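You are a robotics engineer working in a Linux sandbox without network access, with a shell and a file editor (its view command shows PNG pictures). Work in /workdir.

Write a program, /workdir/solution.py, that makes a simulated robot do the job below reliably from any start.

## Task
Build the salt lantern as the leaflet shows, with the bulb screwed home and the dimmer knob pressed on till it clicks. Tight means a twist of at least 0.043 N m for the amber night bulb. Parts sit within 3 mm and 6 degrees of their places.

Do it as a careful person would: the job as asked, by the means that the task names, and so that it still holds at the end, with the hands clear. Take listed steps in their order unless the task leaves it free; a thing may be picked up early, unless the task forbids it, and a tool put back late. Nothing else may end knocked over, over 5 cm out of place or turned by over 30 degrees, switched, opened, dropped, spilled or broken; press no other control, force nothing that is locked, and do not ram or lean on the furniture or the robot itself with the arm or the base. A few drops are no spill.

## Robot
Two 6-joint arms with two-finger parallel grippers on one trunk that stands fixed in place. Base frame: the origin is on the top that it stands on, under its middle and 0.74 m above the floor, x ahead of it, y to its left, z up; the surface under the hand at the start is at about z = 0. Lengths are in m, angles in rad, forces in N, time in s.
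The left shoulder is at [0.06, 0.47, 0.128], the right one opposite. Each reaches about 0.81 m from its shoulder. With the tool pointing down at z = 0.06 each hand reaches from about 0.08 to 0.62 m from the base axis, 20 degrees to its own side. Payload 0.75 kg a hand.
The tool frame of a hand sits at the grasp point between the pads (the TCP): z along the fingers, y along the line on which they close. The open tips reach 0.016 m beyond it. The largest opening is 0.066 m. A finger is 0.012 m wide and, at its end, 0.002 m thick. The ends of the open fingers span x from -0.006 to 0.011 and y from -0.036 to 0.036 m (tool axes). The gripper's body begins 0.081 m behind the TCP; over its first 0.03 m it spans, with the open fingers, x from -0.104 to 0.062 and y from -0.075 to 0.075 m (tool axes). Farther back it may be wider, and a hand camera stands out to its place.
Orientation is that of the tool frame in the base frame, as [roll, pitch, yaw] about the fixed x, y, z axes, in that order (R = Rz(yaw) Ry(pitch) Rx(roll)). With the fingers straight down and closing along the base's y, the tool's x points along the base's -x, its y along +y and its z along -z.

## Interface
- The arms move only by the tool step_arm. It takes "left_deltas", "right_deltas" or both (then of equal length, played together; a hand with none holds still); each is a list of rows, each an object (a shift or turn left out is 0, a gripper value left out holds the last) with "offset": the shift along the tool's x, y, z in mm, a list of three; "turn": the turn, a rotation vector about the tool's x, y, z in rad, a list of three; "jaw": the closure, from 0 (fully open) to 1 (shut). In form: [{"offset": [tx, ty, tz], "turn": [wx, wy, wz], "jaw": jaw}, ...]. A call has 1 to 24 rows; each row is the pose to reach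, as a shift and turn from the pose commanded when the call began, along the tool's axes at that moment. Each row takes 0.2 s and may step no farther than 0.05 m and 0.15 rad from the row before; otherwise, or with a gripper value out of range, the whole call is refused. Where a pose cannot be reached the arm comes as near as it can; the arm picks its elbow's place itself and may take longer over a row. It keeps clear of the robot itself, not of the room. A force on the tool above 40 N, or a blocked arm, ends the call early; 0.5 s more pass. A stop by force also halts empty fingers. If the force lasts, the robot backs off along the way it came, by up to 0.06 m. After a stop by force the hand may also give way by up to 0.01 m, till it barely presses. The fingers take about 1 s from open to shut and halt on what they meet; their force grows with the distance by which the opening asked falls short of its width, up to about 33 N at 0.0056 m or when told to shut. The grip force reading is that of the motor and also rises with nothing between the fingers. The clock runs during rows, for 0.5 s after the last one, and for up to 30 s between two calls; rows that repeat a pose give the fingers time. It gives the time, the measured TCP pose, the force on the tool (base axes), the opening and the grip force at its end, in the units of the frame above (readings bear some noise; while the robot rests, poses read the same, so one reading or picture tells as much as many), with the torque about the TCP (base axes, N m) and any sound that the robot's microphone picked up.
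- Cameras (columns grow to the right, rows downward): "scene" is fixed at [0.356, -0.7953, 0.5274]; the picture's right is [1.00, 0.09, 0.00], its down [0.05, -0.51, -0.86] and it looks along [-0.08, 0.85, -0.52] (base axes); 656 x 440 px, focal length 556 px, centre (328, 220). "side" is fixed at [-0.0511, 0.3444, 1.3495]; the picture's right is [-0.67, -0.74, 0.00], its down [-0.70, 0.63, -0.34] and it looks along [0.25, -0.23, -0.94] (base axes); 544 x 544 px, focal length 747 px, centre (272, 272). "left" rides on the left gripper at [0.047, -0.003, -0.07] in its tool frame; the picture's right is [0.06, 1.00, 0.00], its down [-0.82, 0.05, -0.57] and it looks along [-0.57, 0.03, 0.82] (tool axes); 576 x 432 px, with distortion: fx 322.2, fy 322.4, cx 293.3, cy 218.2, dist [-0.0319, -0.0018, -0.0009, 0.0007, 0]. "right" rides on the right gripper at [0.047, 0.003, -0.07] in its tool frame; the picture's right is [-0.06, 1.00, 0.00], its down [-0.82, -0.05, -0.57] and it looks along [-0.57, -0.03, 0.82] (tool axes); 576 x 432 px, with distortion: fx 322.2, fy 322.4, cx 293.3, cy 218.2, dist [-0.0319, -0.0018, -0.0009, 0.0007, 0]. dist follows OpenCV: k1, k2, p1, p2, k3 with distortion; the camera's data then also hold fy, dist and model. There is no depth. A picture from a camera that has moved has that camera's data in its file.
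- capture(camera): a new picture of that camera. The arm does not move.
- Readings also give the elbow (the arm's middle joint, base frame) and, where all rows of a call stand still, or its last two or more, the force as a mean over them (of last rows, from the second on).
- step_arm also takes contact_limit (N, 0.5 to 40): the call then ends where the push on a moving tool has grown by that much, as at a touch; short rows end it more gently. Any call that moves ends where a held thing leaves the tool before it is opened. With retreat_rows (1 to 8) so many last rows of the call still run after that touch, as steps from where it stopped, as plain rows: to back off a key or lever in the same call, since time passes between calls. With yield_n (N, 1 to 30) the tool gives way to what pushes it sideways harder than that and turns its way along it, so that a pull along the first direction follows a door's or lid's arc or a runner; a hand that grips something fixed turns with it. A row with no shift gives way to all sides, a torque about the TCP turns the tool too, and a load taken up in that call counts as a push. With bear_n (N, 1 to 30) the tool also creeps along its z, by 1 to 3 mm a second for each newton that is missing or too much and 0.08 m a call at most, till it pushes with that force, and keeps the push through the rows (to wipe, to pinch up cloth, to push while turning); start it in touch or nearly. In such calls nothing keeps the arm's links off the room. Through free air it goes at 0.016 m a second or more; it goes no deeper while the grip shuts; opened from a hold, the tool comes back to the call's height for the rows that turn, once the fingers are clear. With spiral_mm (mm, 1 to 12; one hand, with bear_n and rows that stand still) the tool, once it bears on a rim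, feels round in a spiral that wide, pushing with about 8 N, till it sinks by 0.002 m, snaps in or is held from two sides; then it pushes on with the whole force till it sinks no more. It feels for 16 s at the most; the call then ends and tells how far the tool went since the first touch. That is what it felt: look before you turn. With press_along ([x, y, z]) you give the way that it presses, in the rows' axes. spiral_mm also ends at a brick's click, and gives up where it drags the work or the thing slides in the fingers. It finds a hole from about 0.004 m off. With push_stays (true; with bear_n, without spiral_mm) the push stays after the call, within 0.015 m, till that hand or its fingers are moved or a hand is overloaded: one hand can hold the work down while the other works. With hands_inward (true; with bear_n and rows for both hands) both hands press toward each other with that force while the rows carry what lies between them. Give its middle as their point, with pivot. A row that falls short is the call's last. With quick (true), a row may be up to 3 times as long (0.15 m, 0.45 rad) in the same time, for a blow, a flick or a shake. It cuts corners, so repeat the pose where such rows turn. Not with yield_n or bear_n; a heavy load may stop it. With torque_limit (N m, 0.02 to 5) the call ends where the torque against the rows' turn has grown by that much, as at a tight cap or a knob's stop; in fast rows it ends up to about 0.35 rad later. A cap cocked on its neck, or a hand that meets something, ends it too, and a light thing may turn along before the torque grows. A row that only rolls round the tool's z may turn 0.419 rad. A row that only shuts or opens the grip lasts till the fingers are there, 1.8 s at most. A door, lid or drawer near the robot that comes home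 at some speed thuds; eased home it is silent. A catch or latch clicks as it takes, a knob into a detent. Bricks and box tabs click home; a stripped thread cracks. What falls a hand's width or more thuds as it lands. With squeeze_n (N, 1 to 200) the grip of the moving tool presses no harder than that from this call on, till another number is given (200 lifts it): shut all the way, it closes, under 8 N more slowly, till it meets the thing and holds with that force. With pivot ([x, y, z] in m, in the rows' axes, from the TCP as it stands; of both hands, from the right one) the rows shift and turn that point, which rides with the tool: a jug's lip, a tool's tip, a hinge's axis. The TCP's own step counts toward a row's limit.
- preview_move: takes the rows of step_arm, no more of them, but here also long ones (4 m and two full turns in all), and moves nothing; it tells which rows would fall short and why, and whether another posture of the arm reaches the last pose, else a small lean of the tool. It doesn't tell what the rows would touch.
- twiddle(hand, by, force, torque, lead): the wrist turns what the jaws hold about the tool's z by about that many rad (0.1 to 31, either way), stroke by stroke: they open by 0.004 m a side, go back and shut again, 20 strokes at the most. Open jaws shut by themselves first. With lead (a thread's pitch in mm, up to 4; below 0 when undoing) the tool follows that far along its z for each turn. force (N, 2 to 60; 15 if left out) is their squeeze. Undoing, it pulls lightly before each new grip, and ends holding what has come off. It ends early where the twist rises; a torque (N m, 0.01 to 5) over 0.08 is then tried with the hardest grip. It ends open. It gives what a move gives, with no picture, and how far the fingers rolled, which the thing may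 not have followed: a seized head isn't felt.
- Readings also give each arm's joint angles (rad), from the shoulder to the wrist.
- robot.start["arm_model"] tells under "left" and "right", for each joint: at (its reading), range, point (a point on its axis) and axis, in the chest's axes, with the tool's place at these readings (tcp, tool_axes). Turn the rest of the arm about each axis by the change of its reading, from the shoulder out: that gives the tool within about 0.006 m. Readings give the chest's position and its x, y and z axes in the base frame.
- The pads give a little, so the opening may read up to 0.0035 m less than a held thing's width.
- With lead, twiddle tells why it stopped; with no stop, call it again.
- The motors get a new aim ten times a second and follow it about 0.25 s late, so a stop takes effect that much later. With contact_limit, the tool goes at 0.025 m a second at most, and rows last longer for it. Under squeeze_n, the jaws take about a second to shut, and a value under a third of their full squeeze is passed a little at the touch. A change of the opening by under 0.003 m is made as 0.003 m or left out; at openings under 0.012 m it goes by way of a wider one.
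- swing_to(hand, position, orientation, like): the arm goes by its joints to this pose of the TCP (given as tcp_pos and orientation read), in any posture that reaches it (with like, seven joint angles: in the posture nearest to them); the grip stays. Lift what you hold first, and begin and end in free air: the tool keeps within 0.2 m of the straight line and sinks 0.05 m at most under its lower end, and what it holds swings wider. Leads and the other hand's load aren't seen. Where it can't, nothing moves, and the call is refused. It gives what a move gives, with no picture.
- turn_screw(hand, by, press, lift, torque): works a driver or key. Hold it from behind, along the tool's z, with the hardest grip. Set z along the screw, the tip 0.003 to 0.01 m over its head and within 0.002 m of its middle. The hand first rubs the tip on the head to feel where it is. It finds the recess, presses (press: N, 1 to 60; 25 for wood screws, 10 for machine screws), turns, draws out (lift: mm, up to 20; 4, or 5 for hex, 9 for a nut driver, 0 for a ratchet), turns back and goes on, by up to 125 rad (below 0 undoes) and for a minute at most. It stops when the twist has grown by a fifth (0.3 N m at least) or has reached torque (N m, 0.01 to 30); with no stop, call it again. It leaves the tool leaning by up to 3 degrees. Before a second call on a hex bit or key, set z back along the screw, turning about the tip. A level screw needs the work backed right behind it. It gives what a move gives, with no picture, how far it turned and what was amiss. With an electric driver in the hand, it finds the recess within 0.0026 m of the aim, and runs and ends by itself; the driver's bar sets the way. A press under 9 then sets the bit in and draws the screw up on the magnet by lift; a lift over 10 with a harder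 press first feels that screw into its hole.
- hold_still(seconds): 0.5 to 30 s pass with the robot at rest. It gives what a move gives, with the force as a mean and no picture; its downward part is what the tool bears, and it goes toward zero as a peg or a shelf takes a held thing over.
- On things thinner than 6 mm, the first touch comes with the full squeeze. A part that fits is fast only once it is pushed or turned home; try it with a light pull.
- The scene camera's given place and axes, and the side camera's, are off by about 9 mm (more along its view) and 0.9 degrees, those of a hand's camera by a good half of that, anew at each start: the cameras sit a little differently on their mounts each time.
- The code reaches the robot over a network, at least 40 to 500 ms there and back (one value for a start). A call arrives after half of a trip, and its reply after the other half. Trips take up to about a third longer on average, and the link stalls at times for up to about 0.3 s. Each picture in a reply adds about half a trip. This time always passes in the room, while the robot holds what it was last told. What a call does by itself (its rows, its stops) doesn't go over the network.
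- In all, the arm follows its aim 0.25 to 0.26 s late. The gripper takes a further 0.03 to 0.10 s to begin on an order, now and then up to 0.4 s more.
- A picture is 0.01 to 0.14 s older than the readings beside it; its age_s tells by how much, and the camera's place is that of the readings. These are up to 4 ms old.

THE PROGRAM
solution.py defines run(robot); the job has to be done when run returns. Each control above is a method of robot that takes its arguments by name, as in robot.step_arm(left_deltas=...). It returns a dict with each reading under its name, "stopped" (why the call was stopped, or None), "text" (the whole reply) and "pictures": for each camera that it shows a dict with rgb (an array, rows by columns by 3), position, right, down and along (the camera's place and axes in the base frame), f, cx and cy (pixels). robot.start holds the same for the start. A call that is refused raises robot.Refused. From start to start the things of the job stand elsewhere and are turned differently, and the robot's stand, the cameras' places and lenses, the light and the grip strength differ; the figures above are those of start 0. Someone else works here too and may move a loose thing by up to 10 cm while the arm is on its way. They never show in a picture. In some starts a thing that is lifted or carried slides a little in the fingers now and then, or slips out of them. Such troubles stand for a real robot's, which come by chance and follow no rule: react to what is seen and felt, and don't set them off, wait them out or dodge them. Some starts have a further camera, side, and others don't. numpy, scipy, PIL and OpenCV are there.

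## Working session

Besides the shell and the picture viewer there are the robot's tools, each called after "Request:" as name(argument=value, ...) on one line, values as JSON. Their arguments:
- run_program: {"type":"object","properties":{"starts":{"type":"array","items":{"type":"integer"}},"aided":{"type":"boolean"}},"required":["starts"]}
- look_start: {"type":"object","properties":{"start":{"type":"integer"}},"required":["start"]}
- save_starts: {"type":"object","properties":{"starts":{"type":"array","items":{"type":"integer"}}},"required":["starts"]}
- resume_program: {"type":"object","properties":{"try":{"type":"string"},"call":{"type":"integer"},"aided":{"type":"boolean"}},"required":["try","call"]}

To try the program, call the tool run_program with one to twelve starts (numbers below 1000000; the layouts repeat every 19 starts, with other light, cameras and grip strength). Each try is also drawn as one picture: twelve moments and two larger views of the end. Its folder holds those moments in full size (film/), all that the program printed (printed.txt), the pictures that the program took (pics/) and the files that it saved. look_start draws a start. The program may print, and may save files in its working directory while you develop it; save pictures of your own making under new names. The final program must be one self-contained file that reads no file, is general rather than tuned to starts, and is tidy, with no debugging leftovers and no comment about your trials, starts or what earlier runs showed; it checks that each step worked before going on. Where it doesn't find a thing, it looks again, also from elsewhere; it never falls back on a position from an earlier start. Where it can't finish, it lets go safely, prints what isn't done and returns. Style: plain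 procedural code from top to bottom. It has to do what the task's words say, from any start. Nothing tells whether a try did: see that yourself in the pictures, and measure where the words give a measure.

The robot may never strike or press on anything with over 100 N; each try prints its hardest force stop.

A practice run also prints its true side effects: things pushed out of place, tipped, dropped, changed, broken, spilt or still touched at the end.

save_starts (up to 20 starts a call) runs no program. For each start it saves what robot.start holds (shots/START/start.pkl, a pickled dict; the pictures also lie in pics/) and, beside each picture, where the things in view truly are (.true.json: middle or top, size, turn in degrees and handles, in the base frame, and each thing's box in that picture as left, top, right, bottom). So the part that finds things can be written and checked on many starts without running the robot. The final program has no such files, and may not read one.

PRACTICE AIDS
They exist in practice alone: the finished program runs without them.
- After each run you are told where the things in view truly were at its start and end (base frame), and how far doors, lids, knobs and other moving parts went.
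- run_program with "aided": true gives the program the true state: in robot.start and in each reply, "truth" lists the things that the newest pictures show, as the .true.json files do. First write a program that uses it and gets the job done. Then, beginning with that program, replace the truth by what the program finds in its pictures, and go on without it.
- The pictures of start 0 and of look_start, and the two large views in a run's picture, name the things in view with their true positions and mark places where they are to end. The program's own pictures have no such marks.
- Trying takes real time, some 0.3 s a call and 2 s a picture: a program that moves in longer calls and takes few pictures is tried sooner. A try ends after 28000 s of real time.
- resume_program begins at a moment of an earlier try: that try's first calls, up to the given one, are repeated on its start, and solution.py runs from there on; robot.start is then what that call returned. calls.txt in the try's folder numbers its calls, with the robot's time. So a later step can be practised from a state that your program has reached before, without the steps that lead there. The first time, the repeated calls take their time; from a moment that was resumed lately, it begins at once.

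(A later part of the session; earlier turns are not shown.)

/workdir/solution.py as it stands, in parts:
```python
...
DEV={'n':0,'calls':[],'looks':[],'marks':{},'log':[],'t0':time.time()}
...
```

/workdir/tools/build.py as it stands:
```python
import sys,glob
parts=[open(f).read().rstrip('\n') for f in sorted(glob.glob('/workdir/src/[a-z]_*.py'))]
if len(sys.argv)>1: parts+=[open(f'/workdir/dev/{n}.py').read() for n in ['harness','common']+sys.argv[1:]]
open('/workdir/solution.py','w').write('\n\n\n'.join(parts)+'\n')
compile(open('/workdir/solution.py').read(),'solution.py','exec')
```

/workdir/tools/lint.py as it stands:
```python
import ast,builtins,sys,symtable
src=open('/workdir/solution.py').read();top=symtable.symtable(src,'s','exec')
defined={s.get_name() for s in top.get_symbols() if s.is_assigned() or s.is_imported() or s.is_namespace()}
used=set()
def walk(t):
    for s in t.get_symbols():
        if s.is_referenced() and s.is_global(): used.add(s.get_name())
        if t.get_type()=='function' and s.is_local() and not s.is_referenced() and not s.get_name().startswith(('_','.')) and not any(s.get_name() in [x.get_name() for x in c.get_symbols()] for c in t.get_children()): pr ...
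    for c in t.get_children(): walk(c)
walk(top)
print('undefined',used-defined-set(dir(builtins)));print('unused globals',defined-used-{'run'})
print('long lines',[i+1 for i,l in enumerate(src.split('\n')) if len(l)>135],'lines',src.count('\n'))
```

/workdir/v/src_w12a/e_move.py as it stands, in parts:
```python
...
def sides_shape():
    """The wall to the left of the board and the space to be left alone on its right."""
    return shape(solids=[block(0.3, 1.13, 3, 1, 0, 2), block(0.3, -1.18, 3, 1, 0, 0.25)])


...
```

View /workdir/runs/037_start117/film.png

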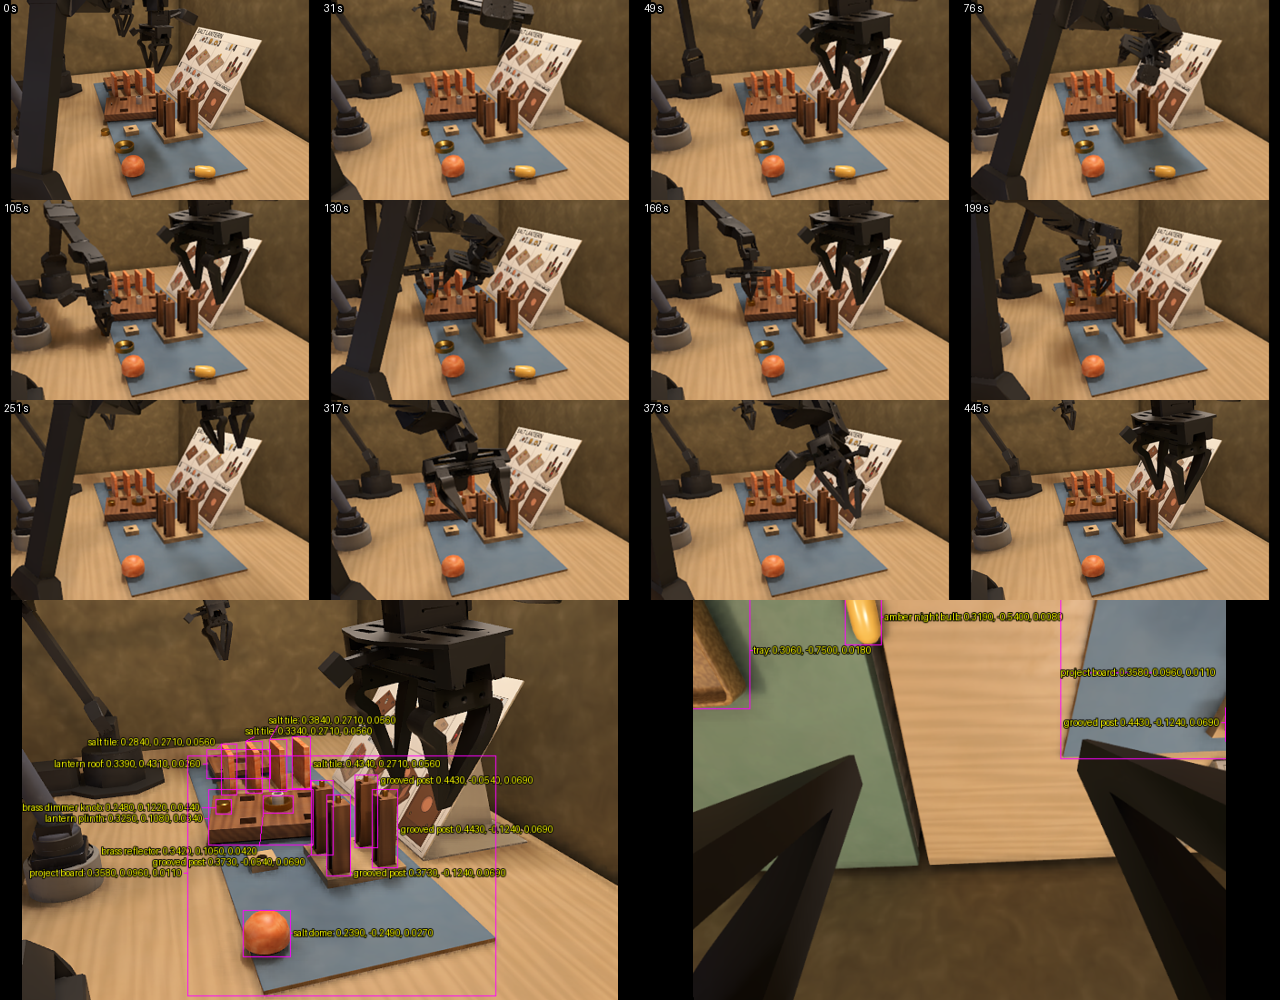

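```bash
cd /workdir && sed -i 's/block(0.3, -1.18, 3, 1, 0, 0.25)/block(0.3, -1.23, 3, 1, 0, 0.25)/' src/e_move.py && python3 tools/build.py lay full res && cat >> solution.py <<'EOF'
RUN,LABEL='037_start117','step 5'
_resume=resume
def resume(r,a,b):
    job=_resume(r,a,b);job['scene']['sides']['form']=sides_shape();job['put off']=[];return job
DEV['stop']='post'
EOF
python3 tools/lint.py 2>&1 | tail -5
```

```text
unused lambda r
unused lambda j
undefined set()
unused globals {'true_tile', 'go_on', 'os', 'copy', 'experiment', 'sys', 'lay_tile'}
long lines [2899, 2900, 2904, 2917, 2952, 2985, 3022, 3027, 3031] lines 3068
```

Request:
resume_program(try="037_start117", call=139, aided=true)

```text
start 117: the program ran to its end; ended at 552 s after 89 calls; force stops 0; side effects: none; picture: runs/038_start117/film.png
truly, at the start (base frame, m): lantern plinth middle [0.325, 0.108, 0.034], turned -100.0 degrees; brass reflector middle [0.241, -0.134, 0.012], turned 18.0 degrees; grooved post middle [0.373, -0.054, 0.069], turned -90.0 degrees; grooved post middle [0.373, -0.124, 0.069], turned -90.0 degrees; grooved post middle [0.443, -0.054, 0.069], turned -90.0 degrees; grooved post middle [0.443, -0.124, 0.069], turned -90.0 degrees; salt tile middle [0.284, 0.271, 0.056], turned -90.0 degrees; salt tile middle [0.334, 0.271, 0.056], turned -90.0 degrees; salt tile middle [0.384, 0.271, 0.056], turned -90.0 degrees; salt tile middle [0.434, 0.271, 0.056], turned -90.0 degrees; lantern roof middle [0.339, 0.431, 0.026], turned -90.0 degrees; salt dome middle [0.239, -0.249, 0.027], turned -99.0 degrees; amber night bulb middle [0.383, -0.314, 0.019], turned 155.0 degrees; brass dimmer knob middle [0.204, -0.02, 0.008], turned -113.0 degrees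; project board middle [0.358, 0.096, 0.011], turned -90.0 degrees; lantern leaflet middle [0.611, 0.1, 0.133], turned -90.0 degrees
truly, at the end (base frame, m): lantern plinth middle [0.324, 0.109, 0.034], turned -100.0 degrees; brass reflector middle [0.342, 0.106, 0.042], turned -82.0 degrees; grooved post middle [0.373, -0.054, 0.069], turned -90.0 degrees; grooved post middle [0.373, -0.124, 0.069], turned -90.0 degrees; grooved post middle [0.443, -0.054, 0.069], turned -90.0 degrees; grooved post middle [0.443, -0.124, 0.069], turned -90.0 degrees; salt tile middle [0.283, 0.271, 0.056], turned -90.0 degrees; salt tile middle [0.333, 0.271, 0.056], turned -90.0 degrees; salt tile middle [0.383, 0.271, 0.056], turned -90.0 degrees; salt tile middle [0.433, 0.271, 0.056], turned -90.0 degrees; lantern roof middle [0.339, 0.431, 0.026], turned -90.0 degrees; salt dome middle [0.239, -0.249, 0.027], turned -99.0 degrees; amber night bulb middle [0.342, 0.106, 0.078], turned 29.0 degrees; brass dimmer knob middle [0.247, 0.123, 0.044], turned 147.0 degrees; project board middle [0.358, 0.096, 0.011], turned -90.0 degrees; lantern leaflet middle [0.611, 0.1, 0.133], turned -90.0 degrees
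```

```bash
cd /workdir && python3 tools/build.py && python3 tools/lint.py | tail -4; cp solution.py v/clean_w12a.py
```

```text
unused make_room middle
undefined set()
unused globals set()
long lines [] lines 2871
```

Request:
run_program(starts=[200,201,202,203,204,205,206,207,208,209,210,211])

```text
start 200: the program ran to its end; ended at 1298 s after 544 calls; force stops 0; side effects: none; picture: runs/039_start200/film.png
truly, at the start (base frame, m): lantern plinth middle [0.289, 0.003, 0.034], turned -90.0 degrees; brass reflector middle [0.195, -0.248, 0.012], turned 176.0 degrees; grooved post middle [0.323, -0.147, 0.069], turned -90.0 degrees; grooved post middle [0.323, -0.217, 0.069], turned -90.0 degrees; grooved post middle [0.393, -0.146, 0.069], turned -90.0 degrees; grooved post middle [0.393, -0.216, 0.069], turned -90.0 degrees; salt tile middle [0.23, 0.178, 0.056], turned -90.0 degrees; salt tile middle [0.28, 0.178, 0.056], turned -90.0 degrees; salt tile middle [0.33, 0.178, 0.056], turned -90.0 degrees; salt tile middle [0.38, 0.179, 0.056], turned -90.0 degrees; lantern roof middle [0.284, 0.338, 0.026], turned -90.0 degrees; salt dome middle [0.207, -0.366, 0.027], turned 171.0 degrees; amber night bulb middle [0.103, -0.128, 0.013], turned 47.0 degrees; brass dimmer knob middle [0.389, -0.265, 0.014], turned -15.0 degrees; project board middle [0.307, 0.003, 0.011], turned -90.0 degrees; lantern leaflet middle [0.567, -0.007, 0.133], turned -90.0 degrees
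truly, at the end (base frame, m): lantern plinth middle [0.289, 0.003, 0.034], turned -90.0 degrees; brass reflector middle [0.307, 0.003, 0.042], turned 87.0 degrees; grooved post middle [0.253, -0.052, 0.085], turned -180.0 degrees; grooved post middle [0.36, 0.057, 0.085], turned 0.0 degrees; grooved post middle [0.361, -0.051, 0.085], turned -90.0 degrees; grooved post middle [0.253, 0.057, 0.085], turned 90.0 degrees; salt tile middle [0.306, -0.053, 0.086], turned -179.0 degrees; salt tile middle [0.363, 0.003, 0.086], turned 91.0 degrees; salt tile middle [0.306, 0.059, 0.086], turned 0.0 degrees; salt tile middle [0.25, 0.002, 0.086], turned 90.0 degrees; lantern roof middle [0.306, 0.004, 0.144], turned 0.0 degrees; salt dome middle [0.306, 0.004, 0.163], turned 82.0 degrees; amber night bulb middle [0.307, 0.003, 0.078], turned 53.0 degrees; brass dimmer knob middle [0.211, 0.002, 0.044], turned -106.0 degrees
Setback: the reflector is not where it was.
The lantern is built.

start 201: the program ran to its end; ended at 1319 s after 530 calls; force stops 0; side effects: none; picture: runs/039_start201/film.png
truly, at the start (base frame, m): lantern plinth middle [0.288, 0.0, 0.034], turned -90.0 degrees; brass reflector middle [0.042, -0.22, 0.006], turned -109.0 degrees; grooved post middle [0.321, -0.15, 0.069], turned -90.0 degrees; grooved post middle [0.321, -0.22, 0.069], turned -90.0 degrees; grooved post middle [0.391, -0.15, 0.069], turned -90.0 degrees; grooved post middle [0.391, -0.22, 0.069], turned -90.0 degrees; salt tile middle [0.231, 0.175, 0.056], turned -90.0 degrees; salt tile middle [0.281, 0.175, 0.056], turned -90.0 degrees; salt tile middle [0.331, 0.175, 0.056], turned -90.0 degrees; salt tile middle [0.381, 0.175, 0.056],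 turned -90.0 degrees; lantern roof middle [0.286, 0.335, 0.026], turned -90.0 degrees; salt dome middle [0.159, -0.355, 0.026], turned 132.0 degrees; amber night bulb middle [0.139, 0.091, 0.013], turned -155.0 degrees; brass dimmer knob middle [0.41, -0.381, 0.014], turned -52.0 degrees; project board middle [0.306, 0.0, 0.011], turned -90.0 degrees; lantern leaflet middle [0.564, -0.024, 0.133], turned -91.0 degrees
truly, at the end (base frame, m): lantern plinth middle [0.289, -0.001, 0.034], turned -91.0 degrees; brass reflector middle [0.307, -0.002, 0.042], turned 160.0 degrees; grooved post middle [0.252, -0.055, 0.085], turned 179.0 degrees; grooved post middle [0.362, 0.051, 0.085], turned -1.0 degrees; grooved post middle [0.36, -0.057, 0.085], turned -90.0 degrees; grooved post middle [0.254, 0.054, 0.085], turned 89.0 degrees; salt tile middle [0.306, -0.058, 0.086], turned 179.0 degrees; salt tile middle [0.363, -0.003, 0.086], turned -91.0 degrees; salt tile middle [0.251, -0.001, 0.086], turned -91.0 degrees; salt tile middle [0.308, 0.054, 0.086], turned -1.0 degrees; lantern roof middle [0.307, -0.001, 0.144], turned -1.0 degrees; salt dome middle [0.308, -0.002, 0.163], turned 42.0 degrees; amber night bulb middle [0.307, -0.002, 0.078], turned 170.0 degrees; brass dimmer knob middle [0.211, 0.0, 0.044], turned -146.0 degrees
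The lantern is built.

start 202: the program ran to its end; ended at 1339 s after 544 calls; force stops 0; side effects: none; picture: runs/039_start202/film.png
truly, at the start (base frame, m): lantern plinth middle [0.328, 0.048, 0.034], turned -90.0 degrees; brass reflector middle [0.184, -0.252, 0.009], turned 30.0 degrees; grooved post middle [0.36, -0.103, 0.069], turned -90.0 degrees; grooved post middle [0.36, -0.173, 0.069], turned -90.0 degrees; grooved post middle [0.43, -0.103, 0.069], turned -90.0 degrees; grooved post middle [0.43, -0.173, 0.069], turned -90.0 degrees; salt tile middle [0.272, 0.223, 0.056], turned -90.0 degrees; salt tile middle [0.322, 0.223, 0.056], turned -90.0 degrees; salt tile middle [0.372, 0.222, 0.056], turned -90.0 degrees; salt tile middle [0.422, 0.222, 0.056], turned -90.0 degrees; lantern roof middle [0.327, 0.383, 0.026], turned -90.0 degrees; salt dome middle [0.275, -0.272, 0.027], turned -90.0 degrees; amber night bulb middle [0.566, -0.211, 0.013], turned -156.0 degrees; brass dimmer knob middle [0.471, -0.186, 0.014], turned -80.0 degrees; project board middle [0.346, 0.048, 0.011], turned -90.0 degrees; lantern leaflet middle [0.606, 0.045, 0.133], turned -88.0 degrees
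truly, at the end (base frame, m): lantern plinth middle [0.328, 0.048, 0.034], turned -90.0 degrees; brass reflector middle [0.347, 0.048, 0.042], turned -76.0 degrees; grooved post middle [0.4, 0.102, 0.085], turned 0.0 degrees; grooved post middle [0.292, 0.102, 0.085], turned 89.0 degrees; grooved post middle [0.4, -0.007, 0.085], turned -90.0 degrees; grooved post middle [0.291, -0.006, 0.085], turned 180.0 degrees; salt tile middle [0.346, 0.104, 0.086], turned 0.0 degrees; salt tile middle [0.289, 0.048, 0.086], turned 89.0 degrees; salt tile middle [0.402, 0.047, 0.086], turned -90.0 degrees; salt tile middle [0.345, -0.008, 0.086], turned 179.0 degrees; lantern roof middle [0.347, 0.048, 0.144], turned 90.0 degrees; salt dome middle [0.347, 0.049, 0.163], turned 74.0 degrees; amber night bulb middle [0.346, 0.048, 0.078], turned 83.0 degrees; brass dimmer knob middle [0.25, 0.048, 0.044], turned -170.0 degrees; tray middle [0.306, -0.8, 0.018], turned -90.0 degrees
Setback: the post is not home.
The lantern is built.

start 203: the program ran to its end; ended at 1150 s after 521 calls; force stops 0; side effects: none; picture: runs/039_start203/film.png
truly, at the start (base frame, m): lantern plinth middle [0.329, 0.079, 0.034], turned 96.0 degrees; brass reflector middle [0.111, -0.101, 0.006], turned -58.0 degrees; grooved post middle [0.323, -0.042, 0.069], turned -90.0 degrees; grooved post middle [0.323, -0.112, 0.069], turned -90.0 degrees; grooved post middle [0.393, -0.042, 0.069], turned -90.0 degrees; grooved post middle [0.393, -0.112, 0.069], turned -90.0 degrees; salt tile middle [0.233, 0.283, 0.056], turned -90.0 degrees; salt tile middle [0.283, 0.283, 0.056], turned -90.0 degrees; salt tile middle [0.333, 0.283, 0.056], turned -90.0 degrees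; salt tile middle [0.383, 0.283, 0.056], turned -90.0 degrees; lantern roof middle [0.288, 0.443, 0.026], turned -90.0 degrees; salt dome middle [0.218, -0.176, 0.027], turned 164.0 degrees; amber night bulb middle [0.235, -0.294, 0.019], turned 52.0 degrees; brass dimmer knob middle [0.443, -0.248, 0.014], turned 52.0 degrees; project board middle [0.308, 0.108, 0.011], turned -90.0 degrees; lantern leaflet middle [0.561, 0.1, 0.133], turned -90.0 degrees
truly, at the end (base frame, m): lantern plinth middle [0.329, 0.079, 0.034], turned 96.0 degrees; brass reflector middle [0.311, 0.077, 0.042], turned 36.0 degrees; grooved post middle [0.36, 0.137, 0.085], turned 6.0 degrees; grooved post middle [0.263, 0.019, 0.085], turned -174.0 degrees; grooved post middle [0.252, 0.126, 0.085], turned 96.0 degrees; grooved post middle [0.371, 0.03, 0.085], turned -84.0 degrees; salt tile middle [0.255, 0.072, 0.086], turned 95.0 degrees; salt tile middle [0.367, 0.084, 0.086], turned -84.0 degrees; salt tile middle [0.316, 0.022, 0.086], turned 6.0 degrees; salt tile middle [0.306, 0.134, 0.086], turned 5.0 degrees; lantern roof middle [0.312, 0.078, 0.144], turned 5.0 degrees; salt dome middle [0.312, 0.078, 0.163], turned 2.0 degrees; amber night bulb middle [0.311, 0.078, 0.078], turned -138.0 degrees; brass dimmer knob middle [0.407, 0.087, 0.044], turned -78.0 degrees; tray middle [0.256, -0.75, 0.018], turned -90.0 degrees; project board middle [0.308, 0.108, 0.011], turned -90.0 degrees
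The lantern is built.

start 204: the program ran to its end; ended at 1151 s after 538 calls; force stops 0; side effects: none; picture: runs/039_start204/film.png
truly, at the start (base frame, m): lantern plinth middle [0.328, 0.056, 0.034], turned -89.0 degrees; brass reflector middle [0.226, -0.187, 0.012], turned 37.0 degrees; grooved post middle [0.363, -0.093, 0.069], turned -89.0 degrees; grooved post middle [0.364, -0.163, 0.069], turned -89.0 degrees; grooved post middle [0.433, -0.092, 0.069], turned -89.0 degrees; grooved post middle [0.434, -0.162, 0.069], turned -89.0 degrees; salt tile middle [0.268, 0.231, 0.056], turned -89.0 degrees; salt tile middle [0.318, 0.231, 0.056], turned -89.0 degrees; salt tile middle [0.368, 0.232, 0.056], turned -89.0 degrees; salt tile middle [0.418, 0.233, 0.056], turned -89.0 degrees; lantern roof middle [0.321, 0.391, 0.026], turned -89.0 degrees; salt dome middle [0.221, -0.302, 0.027], turned 141.0 degrees; amber night bulb middle [0.304, -0.352, 0.019], turned 36.0 degrees; brass dimmer knob middle [0.386, -0.334, 0.014], turned 146.0 degrees; project board middle [0.346, 0.057, 0.011], turned -89.0 degrees; lantern leaflet middle [0.617, 0.043, 0.133], turned -89.0 degrees
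truly, at the end (base frame, m): lantern plinth middle [0.328, 0.057, 0.034], turned -89.0 degrees; brass reflector middle [0.346, 0.057, 0.042], turned -156.0 degrees; grooved post middle [0.399, 0.112, 0.085], turned 0.0 degrees; grooved post middle [0.291, 0.111, 0.085], turned 91.0 degrees; grooved post middle [0.4, 0.004, 0.085], turned -89.0 degrees; grooved post middle [0.293, 0.003, 0.085], turned -179.0 degrees; salt tile middle [0.345, 0.114, 0.086], turned 1.0 degrees; salt tile middle [0.29, 0.057, 0.086], turned 90.0 degrees; salt tile middle [0.402, 0.058, 0.086], turned -90.0 degrees; salt tile middle [0.347, 0.001, 0.086], turned -180.0 degrees; lantern roof middle [0.346, 0.058, 0.144], turned 91.0 degrees; salt dome middle [0.346, 0.058, 0.163], turned -67.0 degrees; amber night bulb middle [0.346, 0.057, 0.078], turned 165.0 degrees; brass dimmer knob middle [0.25, 0.056, 0.044], turned -79.0 degrees; pillow mist middle [0.136, -0.77, 0.046], turned -90.0 degrees; tray middle [0.306, -0.8, 0.018], turned -90.0 degrees
The lantern is built.

start 205: the program ran to its end; ended at 1417 s after 546 calls; force stops 0; side effects: none; picture: runs/039_start205/film.png
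truly, at the start (base frame, m): lantern plinth middle [0.269, -0.002, 0.034], turned 10.0 degrees; brass reflector middle [0.184, -0.202, 0.012], turned -109.0 degrees; grooved post middle [0.321, -0.15, 0.069], turned -90.0 degrees; grooved post middle [0.321, -0.22, 0.069], turned -90.0 degrees; grooved post middle [0.391, -0.15, 0.069], turned -90.0 degrees; grooved post middle [0.391, -0.22, 0.069], turned -90.0 degrees; salt tile middle [0.231, 0.175, 0.056], turned -90.0 degrees; salt tile middle [0.281, 0.175, 0.056], turned -90.0 degrees; salt tile middle [0.331, 0.175, 0.056], turned -90.0 degrees; salt tile middle [0.381, 0.175, 0.056], turned -90.0 degrees; lantern roof middle [0.286, 0.335, 0.026], turned -90.0 degrees; salt dome middle [0.236, -0.32, 0.027], turned -90.0 degrees; amber night bulb middle [0.292, -0.312, 0.019], turned 95.0 degrees; brass dimmer knob middle [0.214, -0.406, 0.014], turned -12.0 degrees; project board middle [0.306, 0.0, 0.011], turned -90.0 degrees; lantern leaflet middle [0.567, 0.001, 0.133], turned -89.0 degrees
truly, at the end (base frame, m): lantern plinth middle [0.268, 0.0, 0.034], turned 10.0 degrees; brass reflector middle [0.265, 0.017, 0.042], turned -97.0 degrees; grooved post middle [0.203, 0.062, 0.085], turned 100.0 degrees; grooved post middle [0.31, 0.081, 0.085], turned 10.0 degrees; grooved post middle [0.328, -0.026, 0.085], turned -80.0 degrees; grooved post middle [0.221, -0.044, 0.085], turned -170.0 degrees; salt tile middle [0.321, 0.028, 0.086], turned -80.0 degrees; salt tile middle [0.275, -0.037, 0.086], turned 9.0 degrees; salt tile middle [0.255, 0.073, 0.086], turned 10.0 degrees; salt tile middle [0.209, 0.009, 0.086], turned -80.0 degrees; lantern roof middle [0.266, 0.018, 0.144], turned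 -170.0 degrees; salt dome middle [0.266, 0.018, 0.163], turned 82.0 degrees; amber night bulb middle [0.265, 0.018, 0.078], turned -75.0 degrees; brass dimmer knob middle [0.282, -0.077, 0.044], turned 94.0 degrees
Setback: another part lay in the way of the bulb.
The lantern is built.

start 206: the program ran to its end; ended at 1194 s after 526 calls; force stops 0; side effects: none; picture: runs/039_start206/film.png
truly, at the start (base frame, m): lantern plinth middle [0.262, -0.042, 0.034], turned -96.0 degrees; brass reflector middle [0.144, -0.286, 0.009], turned -52.0 degrees; grooved post middle [0.321, -0.2, 0.069], turned -90.0 degrees; grooved post middle [0.321, -0.27, 0.069], turned -90.0 degrees; grooved post middle [0.391, -0.2, 0.069], turned -90.0 degrees; grooved post middle [0.391, -0.27, 0.069], turned -90.0 degrees; salt tile middle [0.231, 0.125, 0.056], turned -90.0 degrees; salt tile middle [0.281, 0.125, 0.056], turned -90.0 degrees; salt tile middle [0.331, 0.125, 0.056], turned -90.0 degrees; salt tile middle [0.381, 0.125, 0.056], turned -90.0 degrees; lantern roof middle [0.286, 0.285, 0.026], turned -90.0 degrees; salt dome middle [0.182, -0.376, 0.027], turned 120.0 degrees; amber night bulb middle [0.434, -0.29, 0.019], turned 149.0 degrees; brass dimmer knob middle [0.261, -0.33, 0.014], turned 23.0 degrees; project board middle [0.306, -0.05, 0.011], turned -90.0 degrees; lantern leaflet middle [0.564, -0.123, 0.133], turned -89.0 degrees
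truly, at the end (base frame, m): lantern plinth middle [0.263, -0.041, 0.034], turned -96.0 degrees; brass reflector middle [0.28, -0.044, 0.042], turned -145.0 degrees; grooved post middle [0.339, 0.006, 0.085], turned -6.0 degrees; grooved post middle [0.221, -0.091, 0.085], turned 175.0 degrees; grooved post middle [0.329, -0.102, 0.085], turned -95.0 degrees; grooved post middle [0.232, 0.016, 0.085], turned 84.0 degrees; salt tile middle [0.276, -0.098, 0.086], turned 175.0 degrees; salt tile middle [0.286, 0.014, 0.086], turned 174.0 degrees; salt tile middle [0.336, -0.047, 0.086], turned -95.0 degrees; salt tile middle [0.224, -0.036, 0.086], turned 85.0 degrees; lantern roof middle [0.28, -0.042, 0.144], turned 85.0 degrees; salt dome middle [0.281, -0.042, 0.163], turned 26.0 degrees; amber night bulb middle [0.281, -0.043, 0.078], turned 45.0 degrees; brass dimmer knob middle [0.185, -0.034, 0.044], turned -56.0 degrees; lantern leaflet middle [0.564, -0.123, 0.133], turned -89.0 degrees
Setback: the bulb seems to lie where the hands cannot take it.
The lantern is built.

start 207: the program ran to its end; ended at 1258 s after 522 calls; force stops 0; side effects: none; picture: runs/039_start207/film.png
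truly, at the start (base frame, m): lantern plinth middle [0.338, -0.05, 0.034], turned -90.0 degrees; brass reflector middle [0.214, -0.293, 0.012], turned 136.0 degrees; grooved post middle [0.371, -0.2, 0.069], turned -90.0 degrees; grooved post middle [0.371, -0.27, 0.069], turned -90.0 degrees; grooved post middle [0.441, -0.2, 0.069], turned -90.0 degrees; grooved post middle [0.441, -0.27, 0.069], turned -90.0 degrees; salt tile middle [0.281, 0.125, 0.056], turned -90.0 degrees; salt tile middle [0.331, 0.125, 0.056], turned -90.0 degrees; salt tile middle [0.381, 0.125, 0.056], turned -90.0 degrees; salt tile middle [0.431, 0.125, 0.056], turned -90.0 degrees; lantern roof middle [0.336, 0.285, 0.026], turned -90.0 degrees; salt dome middle [0.257, -0.424, 0.027], turned 95.0 degrees; amber night bulb middle [0.202, -0.168, 0.013], turned -87.0 degrees; brass dimmer knob middle [0.448, -0.382, 0.014], turned -115.0 degrees; project board middle [0.356, -0.05, 0.011], turned -90.0 degrees; lantern leaflet middle [0.617, -0.079, 0.133], turned -91.0 degrees
truly, at the end (base frame, m): lantern plinth middle [0.338, -0.051, 0.034], turned -90.0 degrees; brass reflector middle [0.356, -0.051, 0.042], turned 77.0 degrees; grooved post middle [0.301, -0.105, 0.085], turned 180.0 degrees; grooved post middle [0.41, 0.003, 0.085], turned 0.0 degrees; grooved post middle [0.302, 0.003, 0.085], turned 91.0 degrees; grooved post middle [0.41, -0.105, 0.085], turned -91.0 degrees; salt tile middle [0.412, -0.051, 0.086], turned -90.0 degrees; salt tile middle [0.355, -0.107, 0.086], turned -179.0 degrees; salt tile middle [0.357, 0.005, 0.086], turned 179.0 degrees; salt tile middle [0.3, -0.051, 0.086], turned -90.0 degrees; lantern roof middle [0.356, -0.051, 0.144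], turned 90.0 degrees; salt dome middle [0.355, -0.051, 0.163], turned 4.0 degrees; amber night bulb middle [0.356, -0.051, 0.078], turned 86.0 degrees; brass dimmer knob middle [0.26, -0.051, 0.044], turned 154.0 degrees
Setback: the bulb is not screwed home.
Setback: the dome is not where it was.
The lantern is built.

start 208: the program ran to its end; ended at 1105 s after 509 calls; force stops 0; side effects: none; picture: runs/039_start208/film.png
truly, at the start (base frame, m): lantern plinth middle [0.252, 0.121, 0.034], turned 95.0 degrees; brass reflector middle [0.202, -0.126, 0.012], turned -172.0 degrees; grooved post middle [0.321, -0.05, 0.069], turned -90.0 degrees; grooved post middle [0.321, -0.12, 0.069], turned -90.0 degrees; grooved post middle [0.391, -0.05, 0.069], turned -90.0 degrees; grooved post middle [0.391, -0.12, 0.069], turned -90.0 degrees; salt tile middle [0.231, 0.275, 0.056], turned -90.0 degrees; salt tile middle [0.281, 0.275, 0.056], turned -90.0 degrees; salt tile middle [0.331, 0.275, 0.056], turned -90.0 degrees; salt tile middle [0.381, 0.275, 0.056], turned -90.0 degrees; lantern roof middle [0.286, 0.435, 0.026], turned -90.0 degrees; salt dome middle [0.202, -0.222, 0.027], turned -132.0 degrees; amber night bulb middle [0.352, -0.218, 0.019], turned -90.0 degrees; brass dimmer knob middle [0.32, -0.169, 0.014], turned 109.0 degrees; project board middle [0.306, 0.1, 0.011], turned -90.0 degrees; lantern leaflet middle [0.564, 0.088, 0.133], turned -89.0 degrees
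truly, at the end (base frame, m): lantern plinth middle [0.251, 0.122, 0.034], turned 95.0 degrees; brass reflector middle [0.233, 0.121, 0.042], turned -77.0 degrees; grooved post middle [0.282, 0.179, 0.085], turned 5.0 degrees; grooved post middle [0.292, 0.071, 0.085], turned -85.0 degrees; grooved post middle [0.175, 0.169, 0.085], turned 95.0 degrees; grooved post middle [0.183, 0.062, 0.085], turned -175.0 degrees; salt tile middle [0.177, 0.116, 0.086], turned -86.0 degrees; salt tile middle [0.237, 0.065, 0.086], turned -175.0 degrees; salt tile middle [0.229, 0.176, 0.086], turned 5.0 degrees; salt tile middle [0.289, 0.126, 0.086], turned -85.0 degrees; lantern roof middle [0.233, 0.121, 0.144], turned 5.0 degrees; salt dome middle [0.234, 0.121, 0.163], turned 171.0 degrees; brass dimmer knob middle [0.329, 0.128, 0.044], turned 40.0 degrees; tray middle [0.256, -0.75, 0.018], turned -90.0 degrees; pillow mist middle [0.086, -0.72, 0.046], turned -90.0 degrees; project board middle [0.306, 0.1, 0.011], turned -90.0 degrees
The lantern is built.

start 209: the program ran to its end; ended at 1188 s after 518 calls; force stops 0; side effects: none; picture: runs/039_start209/film.png
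truly, at the start (base frame, m): lantern plinth middle [0.332, 0.027, 0.034], turned -90.0 degrees; brass reflector middle [0.2, -0.252, 0.011], turned 133.0 degrees; grooved post middle [0.364, -0.124, 0.069], turned -90.0 degrees; grooved post middle [0.363, -0.194, 0.069], turned -90.0 degrees; grooved post middle [0.434, -0.124, 0.069], turned -90.0 degrees; grooved post middle [0.433, -0.194, 0.069], turned -90.0 degrees; salt tile middle [0.276, 0.202, 0.056], turned -90.0 degrees; salt tile middle [0.326, 0.202, 0.056], turned -90.0 degrees; salt tile middle [0.376, 0.201, 0.056], turned -90.0 degrees; salt tile middle [0.426, 0.201, 0.056], turned -90.0 degrees; lantern roof middle [0.332, 0.362, 0.026], turned -90.0 degrees; salt dome middle [0.24, -0.346, 0.027], turned 77.0 degrees; amber night bulb middle [0.383, -0.273, 0.019], turned 68.0 degrees; brass dimmer knob middle [0.458, -0.324, 0.014], turned 37.0 degrees; project board middle [0.35, 0.026, 0.011], turned -90.0 degrees; lantern leaflet middle [0.614, 0.08, 0.133], turned -92.0 degrees
truly, at the end (base frame, m): lantern plinth middle [0.332, 0.027, 0.034], turned -90.0 degrees; brass reflector middle [0.351, 0.027, 0.042], turned 45.0 degrees; grooved post middle [0.405, 0.081, 0.085], turned 0.0 degrees; grooved post middle [0.297, 0.081, 0.085], turned 90.0 degrees; grooved post middle [0.297, -0.027, 0.085], turned 180.0 degrees; grooved post middle [0.405, -0.028, 0.085], turned -90.0 degrees; salt tile middle [0.351, -0.03, 0.086], turned -1.0 degrees; salt tile middle [0.407, 0.027, 0.086], turned 91.0 degrees; salt tile middle [0.351, 0.083, 0.086], turned 0.0 degrees; salt tile middle [0.294, 0.027, 0.086], turned 90.0 degrees; lantern roof middle [0.352, 0.026, 0.144], turned 0.0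 degrees; salt dome middle [0.351, 0.027, 0.163], turned -148.0 degrees; amber night bulb middle [0.35, 0.027, 0.078], turned -91.0 degrees; brass dimmer knob middle [0.254, 0.027, 0.044], turned -52.0 degrees
The lantern is built.

start 210: the program ran to its end; ended at 1216 s after 544 calls; force stops 0; side effects: none; picture: runs/039_start210/film.png
truly, at the start (base frame, m): lantern plinth middle [0.304, 0.041, 0.034], turned 12.0 degrees; brass reflector middle [0.218, -0.157, 0.012], turned -29.0 degrees; grooved post middle [0.371, -0.1, 0.069], turned -90.0 degrees; grooved post middle [0.371, -0.17, 0.069], turned -90.0 degrees; grooved post middle [0.441, -0.1, 0.069], turned -90.0 degrees; grooved post middle [0.441, -0.17, 0.069], turned -90.0 degrees; salt tile middle [0.281, 0.225, 0.056], turned -90.0 degrees; salt tile middle [0.331, 0.225, 0.056], turned -90.0 degrees; salt tile middle [0.381, 0.225, 0.056], turned -90.0 degrees; salt tile middle [0.431, 0.225, 0.056], turned -90.0 degrees; lantern roof middle [0.336, 0.385, 0.026], turned -90.0 degrees; salt dome middle [0.237, -0.296, 0.027], turned -46.0 degrees; amber night bulb middle [0.434, -0.283, 0.019], turned 44.0 degrees; brass dimmer knob middle [0.488, -0.254, 0.014], turned -160.0 degrees; project board middle [0.356, 0.05, 0.011], turned -90.0 degrees; lantern leaflet middle [0.618, 0.028, 0.133], turned -90.0 degrees
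truly, at the end (base frame, m): lantern plinth middle [0.304, 0.041, 0.034], turned 12.0 degrees; brass reflector middle [0.3, 0.059, 0.042], turned 160.0 degrees; grooved post middle [0.342, 0.123, 0.085], turned 12.0 degrees; grooved post middle [0.236, 0.101, 0.085], turned 102.0 degrees; grooved post middle [0.258, -0.005, 0.085], turned -169.0 degrees; grooved post middle [0.364, 0.017, 0.085], turned -78.0 degrees; salt tile middle [0.245, 0.048, 0.086], turned -78.0 degrees; salt tile middle [0.311, 0.004, 0.086], turned -169.0 degrees; salt tile middle [0.356, 0.071, 0.086], turned -78.0 degrees; salt tile middle [0.289, 0.114, 0.086], turned 12.0 degrees; lantern roof middle [0.301, 0.059, 0.144], turned -78.0 degrees; salt dome middle [0.301, 0.058, 0.163], turned 116.0 degrees; amber night bulb middle [0.3, 0.059, 0.078], turned -104.0 degrees; brass dimmer knob middle [0.32, -0.035, 0.044], turned -136.0 degrees; pillow mist middle [0.136, -0.77, 0.046], turned -90.0 degrees; tray middle [0.306, -0.8, 0.018], turned -90.0 degrees
Setback: the reflector slipped out of the fingers.
Setback: the dome is not where it was.
The lantern is built.

start 211: the program ran to its end; ended at 1195 s after 538 calls; force stops 0; side effects: none; picture: runs/039_start211/film.png
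truly, at the start (base frame, m): lantern plinth middle [0.34, -0.007, 0.034], turned 100.0 degrees; brass reflector middle [0.216, -0.237, 0.012], turned -37.0 degrees; grooved post middle [0.361, -0.15, 0.069], turned -90.0 degrees; grooved post middle [0.362, -0.22, 0.069], turned -90.0 degrees; grooved post middle [0.431, -0.149, 0.069], turned -90.0 degrees; grooved post middle [0.432, -0.219, 0.069], turned -90.0 degrees; salt tile middle [0.269, 0.174, 0.056], turned -90.0 degrees; salt tile middle [0.319, 0.175, 0.056], turned -90.0 degrees; salt tile middle [0.369, 0.175, 0.056], turned -90.0 degrees; salt tile middle [0.419, 0.176, 0.056], turned -90.0 degrees; lantern roof middle [0.323, 0.335, 0.026], turned -90.0 degrees; salt dome middle [0.258, -0.323, 0.027], turned -63.0 degrees; amber night bulb middle [0.482, -0.254, 0.019], turned -106.0 degrees; brass dimmer knob middle [0.394, -0.278, 0.014], turned 101.0 degrees; project board middle [0.345, 0.0, 0.011], turned -90.0 degrees; lantern leaflet middle [0.623, 0.023, 0.133], turned -90.0 degrees
truly, at the end (base frame, m): lantern plinth middle [0.34, -0.007, 0.034], turned 99.0 degrees; brass reflector middle [0.322, -0.01, 0.042], turned 62.0 degrees; grooved post middle [0.26, 0.035, 0.085], turned 99.0 degrees; grooved post middle [0.366, 0.052, 0.085], turned 9.0 degrees; grooved post middle [0.277, -0.072, 0.085], turned -171.0 degrees; grooved post middle [0.384, -0.055, 0.085], turned -80.0 degrees; salt tile middle [0.378, -0.002, 0.086], turned -80.0 degrees; salt tile middle [0.332, -0.065, 0.086], turned -171.0 degrees; salt tile middle [0.267, -0.018, 0.086], turned -81.0 degrees; salt tile middle [0.313, 0.046, 0.086], turned -172.0 degrees; lantern roof middle [0.322, -0.009, 0.144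], turned 99.0 degrees; salt dome middle [0.323, -0.009, 0.163], turned 139.0 degrees; amber night bulb middle [0.322, -0.01, 0.078], turned 145.0 degrees; brass dimmer knob middle [0.417, 0.006, 0.044], turned 65.0 degrees
The lantern is built.
```

```bash
cd /workdir; ls runs/039_start207; cat runs/039_start207/printed.txt; grep -n -i "twiddle" runs/039_start207/calls.txt | cut -c1-260; head -5 runs/039_start207/calls.txt | cut -c1-300; ls runs/039_start207/film
```

```text
calls.txt
film
film.png
pics
printed.txt
solution.py
Setback: the bulb is not screwed home.
Setback: the dome is not where it was.
The lantern is built.
158:158 390.6 s twiddle
180:180 465.0 s twiddle
194:194 507.9 s twiddle
195:195 520.7 s twiddle
1 0.9 s swing_to
2 2.4 s step_arm
3 2.7 s capture
4 4.5 s step_arm
5 4.7 s capture
00_0s.png
01_47s.png
02_85s.png
03_137s.png
04_192s.png
05_272s.png
06_411s.png
07_587s.png
08_806s.png
09_944s.png
10_1110s.png
11_1258s.png
```

View /workdir/runs/039_start207/film.png

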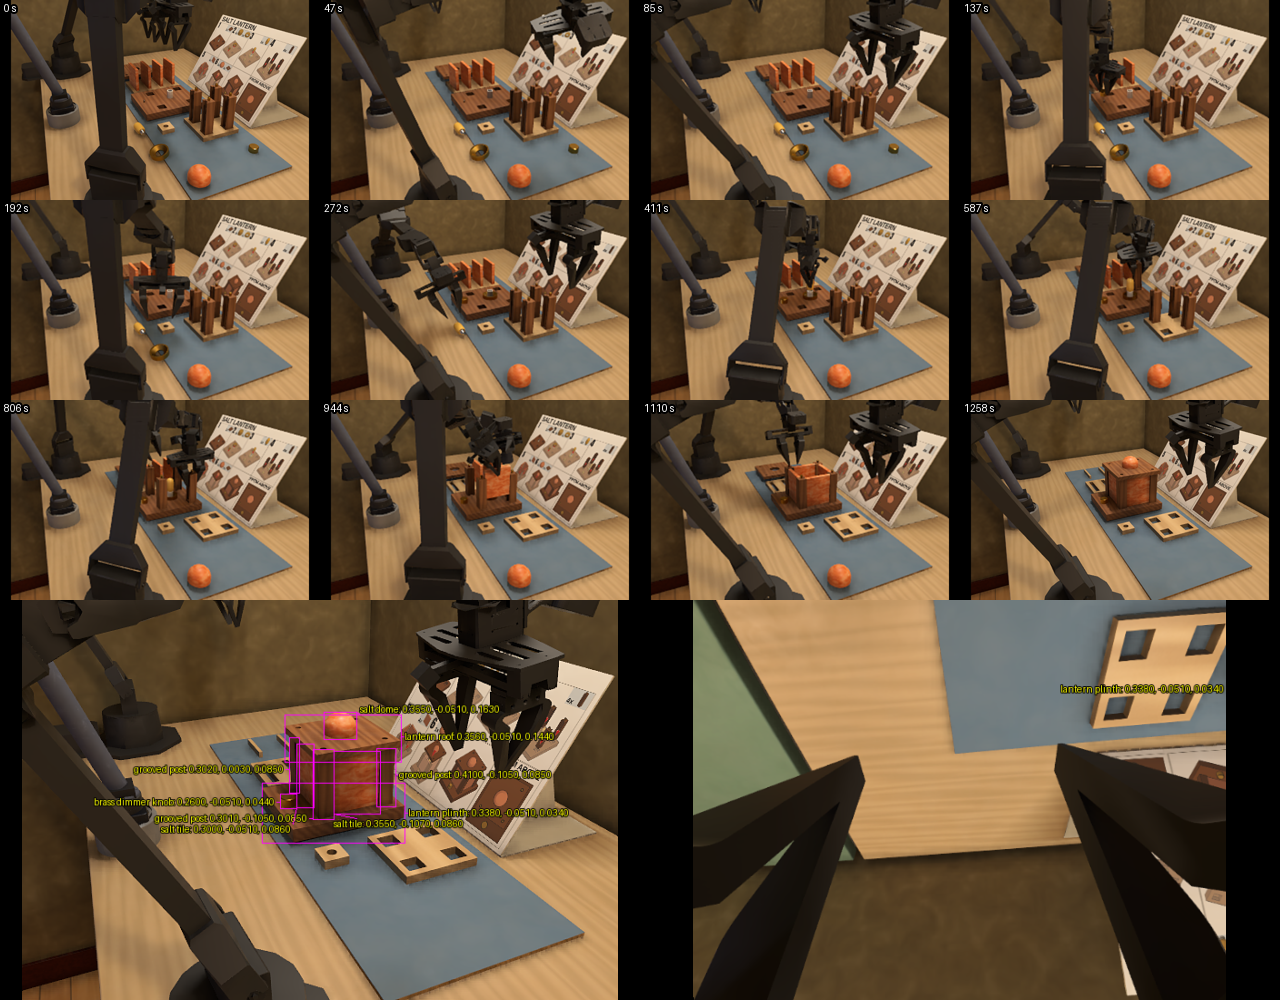

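```bash
cd /workdir && cat > tools/measure.py <<'EOF'
"""rows: start | plinth | reflector | posts | tiles | roof | dome | bulb | knob  (mm, deg) as told after the run"""
import sys,numpy as np
def R(a): a=np.radians(a);return np.array([[np.cos(a),-np.sin(a)],[np.sin(a),np.cos(a)]])
def wrap(a,p): return (a+p/2)%p-p/2
for line in open(sys.argv[1]):
    if not line.strip(): continue
    s,*f=[x.strip() for x in line.split('|')]
    f=[[np.array(t.split(),float) for t in x.split(',') if t.strip()] for x in f]
    (p,),refl,posts,tiles,roof,dome,bulb,knob=f
    o=p[:2]+R(p[3])@(0,18);loc=lambda t:np.r_[R(-p[3])@(t[:2]-o),t[2]]
    out={}
    def worst(name,ts,places,period):
        d=[];a=[0];used=set()
        for t in ts:
            e=[np.linalg.norm(loc(t)-q[:3]) for q in places];i=int(np.argmin(e));used.add(i);d.append(e[i])
            if period: a.append(abs(wrap(t[3]-p[3]-places[i][3],period)))
        out[name]=f'{max(d):.1f}/{max(a):.0f}' if d and len(used)==len(places) else 'n/a'
    worst('refl',refl,[np.array((0,0,42.))],0);worst('bulb',bulb,[np.array((0,0,78.))],0);worst('knob',knob,[np.array((0,-96,44.))],0)
    worst('posts',posts,[np.r_[R(90*k)@(54,-54),85,90*k+90] for k in range(4)],360)
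    worst('tiles',tiles,[np.r_[R(90*k)@(56.2,0),86,90*k+90] for k in range(4)],180)
    worst('roof',roof,[np.array((0,0,144.,0))],90);worst('dome',dome,[np.array((0,0,163.))],0)
    print(s,out)
EOF
cat > v/end039.txt <<'EOF'
200|289 3 34 -90|307 3 42|253 -52 85 -180,360 57 85 0,361 -51 85 -90,253 57 85 90|306 -53 86 -179,363 3 86 91,306 59 86 0,250 2 86 90|306 4 144 0|306 4 163|307 3 78|211 2 44
201|289 -1 34 -91|307 -2 42|252 -55 85 179,362 51 85 -1,360 -57 85 -90,254 54 85 89|306 -58 86 179,363 -3 86 -91,251 -1 86 -91,308 54 86 -1|307 -1 144 -1|308 -2 163|307 -2 78|211 0 44
202|328 48 34 -90|347 48 42|400 102 85 0,292 102 85 89,400 -7 85 -90,291 -6 85 180|346 104 86 0,289 48 86 89,402 47 86 -90,345 -8 86 179|347 48 144 90|347 49 163|346 48 78|250 48 44
203|329 79 34 96|311 77 42|360 137 85 6,263 19 85 -174,252 126 85 96,371 30 85 -84|255 72 86 95,367 84 86 -84,316 22 86 6,306 134 86 5|312 78 144 5|312 78 163|311 78 78|407 87 44
204|328 57 34 -89|346 57 42|399 112 85 0,291 111 85 91,400 4 85 -89,293 3 85 -179|345 114 86 1,290 57 86 90,402 58 86 -90,347 1 86 -180|346 58 144 91|346 58 163|346 57 78|250 56 44
205|268 0 34 10|265 17 42|203 62 85 100,310 81 85 10,328 -26 85 -80,221 -44 85 -170|321 28 86 -80,275 -37 86 9,255 73 86 10,209 9 86 -80|266 18 144 -170|266 18 163|265 18 78|282 -77 44
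206|263 -41 34 -96|280 -44 42|339 6 85 -6,221 -91 85 175,329 -102 85 -95,232 16 85 84|276 -98 86 175,286 14 86 174,336 -47 86 -95,224 -36 86 85|280 -42 144 85|281 -42 163|281 -43 78|185 -34 44
207|338 -51 34 -90|356 -51 42|301 -105 85 180,410 3 85 0,302 3 85 91,410 -105 85 -91|412 -51 86 -90,355 -107 86 -179,357 5 86 179,300 -51 86 -90|356 -51 144 90|355 -51 163|356 -51 78|260 -51 44
208|251 122 34 95|233 121 42|282 179 85 5,292 71 85 -85,175 169 85 95,183 62 85 -175|177 116 86 -86,237 65 86 -175,229 176 86 5,289 126 86 -85|233 121 144 5|234 121 163||329 128 44
209|332 27 34 -90|351 27 42|405 81 85 0,297 81 85 90,297 -27 85 180,405 -28 85 -90|351 -30 86 -1,407 27 86 91,351 83 86 0,294 27 86 90|352 26 144 0|351 27 163|350 27 78|254 27 44
210|304 41 34 12|300 59 42|342 123 85 12,236 101 85 102,258 -5 85 -169,364 17 85 -78|245 48 86 -78,311 4 86 -169,356 71 86 -78,289 114 86 12|301 59 144 -78|301 58 163|300 59 78|320 -35 44
211|340 -7 34 99|322 -10 42|260 35 85 99,366 52 85 9,277 -72 85 -171,384 -55 85 -80|378 -2 86 -80,332 -65 86 -171,267 -18 86 -81,313 46 86 -172|322 -9 144 99|323 -9 163|322 -10 78|417 6 44
EOF
python3 tools/measure.py v/end039.txt
python3 - <<'EOF'
from PIL import Image,ImageDraw
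import glob
W=Image.new('RGB',(4*400,3*300))
for k,d in enumerate(sorted(glob.glob('/workdir/runs/039_*'))):
    im=Image.open(sorted(glob.glob(d+'/film/*'))[-1]).convert('RGB');w,h=im.size
    im=im.resize((400,int(400*h/w)));ImageDraw.Draw(im).text((4,4),d[-3:],fill='yellow');W.paste(im,(k%4*400,k//4*300))
W.save('/workdir/v/a.png')
EOF
grep -h -i "twiddle" runs/037_start11[2-5]/log.txt | cut -c1-330 | head -14
```

```text
200 {'refl': '0.0/0', 'bulb': '0.0/0', 'knob': '1.0/0', 'posts': '1.0/180', 'tiles': '1.3/1', 'roof': '1.4/0', 'dome': '1.4/0'}
201 {'refl': '0.7/0', 'bulb': '0.7/0', 'knob': '0.4/0', 'posts': '0.8/180', 'tiles': '0.9/0', 'roof': '0.3/0', 'dome': '1.2/0'}
202 {'refl': '1.0/0', 'bulb': '0.0/0', 'knob': '0.0/0', 'posts': '1.0/180', 'tiles': '1.0/1', 'roof': '1.0/0', 'dome': '1.4/0'}
203 {'refl': '0.2/0', 'bulb': '0.9/0', 'knob': '0.5/0', 'posts': '1.2/180', 'tiles': '1.3/1', 'roof': '1.3/1', 'dome': '1.3/0'}
204 {'refl': '0.3/0', 'bulb': '0.3/0', 'knob': '0.4/0', 'posts': '1.0/180', 'tiles': '0.7/1', 'roof': '0.7/0', 'dome': '0.7/0'}
205 {'refl': '0.7/0', 'bulb': '0.3/0', 'knob': '0.5/0', 'posts': '1.5/180', 'tiles': '1.2/1', 'roof': '1.2/0', 'dome': '1.2/0'}
206 {'refl': '1.4/0', 'bulb': '0.2/0', 'knob': '1.2/0', 'posts': '1.5/180', 'tiles': '1.9/1', 'roof': '1.3/1', 'dome': '0.9/0'}
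207 {'refl': '0.0/0', 'bulb': '0.0/0', 'knob': '0.0/0', 'posts': '1.0/180', 'tiles': '1.0/1', 'roof': '0.0/0', 'dome': '1.0/0'}
208 {'refl': '0.6/0', 'bulb': 'n/a', 'knob': '0.9/0', 'posts': '1.0/180', 'tiles': '1.1/1', 'roof': '0.6/0', 'dome': '1.1/0'}
209 {'refl': '1.0/0', 'bulb': '0.0/0', 'knob': '0.0/0', 'posts': '1.4/180', 'tiles': '1.3/1', 'roof': '2.2/0', 'dome': '1.0/0'}
210 {'refl': '0.5/0', 'bulb': '0.5/0', 'knob': '0.4/0', 'posts': '0.8/180', 'tiles': '1.1/1', 'roof': '0.8/0', 'dome': '1.0/0'}
211 {'refl': '0.3/0', 'bulb': '0.3/0', 'knob': '0.8/0', 'posts': '1.1/180', 'tiles': '1.0/1', 'roof': '0.8/0', 'dome': '1.1/0'}
[166] SAYS twiddle None fingers rolled: 6.004 | strokes: 8
[196] SAYS twiddle the twist at the wrist rose to the torque asked for fingers rolled: 3.334 | strokes: 3 | stopped: the twist at the wrist rose to the torque asked for
[197] SAYS twiddle the twist at the wrist rose to the torque asked for fingers rolled: 0.0 | strokes: 2 | stopped: the twist at the wrist rose to the torque asked for
[167] SAYS twiddle None fingers rolled: 6.283 | strokes: 3
[200] SAYS twiddle the twist at the wrist rose to the torque asked for fingers rolled: 2.793 | strokes: 3 | stopped: the twist at the wrist rose to the torque asked for
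[201] SAYS twiddle the twist at the wrist rose to the torque asked for fingers rolled: 0.0 | strokes: 2 | stopped: the twist at the wrist rose to the torque asked for
[150] SAYS twiddle None fingers rolled: 6.283 | strokes: 3
[183] SAYS twiddle the twist at the wrist rose to the torque asked for fingers rolled: 2.793 | strokes: 3 | stopped: the twist at the wrist rose to the torque asked for
[184] SAYS twiddle the twist at the wrist rose to the torque asked for fingers rolled: 0.0 | strokes: 2 | stopped: the twist at the wrist rose to the torque asked for
[149] SAYS twiddle None fingers rolled: 6.283 | strokes: 3
[180] SAYS twiddle the twist at the wrist rose to the torque asked for fingers rolled: 2.862 | strokes: 3 | stopped: the twist at the wrist rose to the torque asked for
[181] SAYS twiddle the twist at the wrist rose to the torque asked for fingers rolled: 0.0 | strokes: 2 | stopped: the twist at the wrist rose to the torque asked for
```

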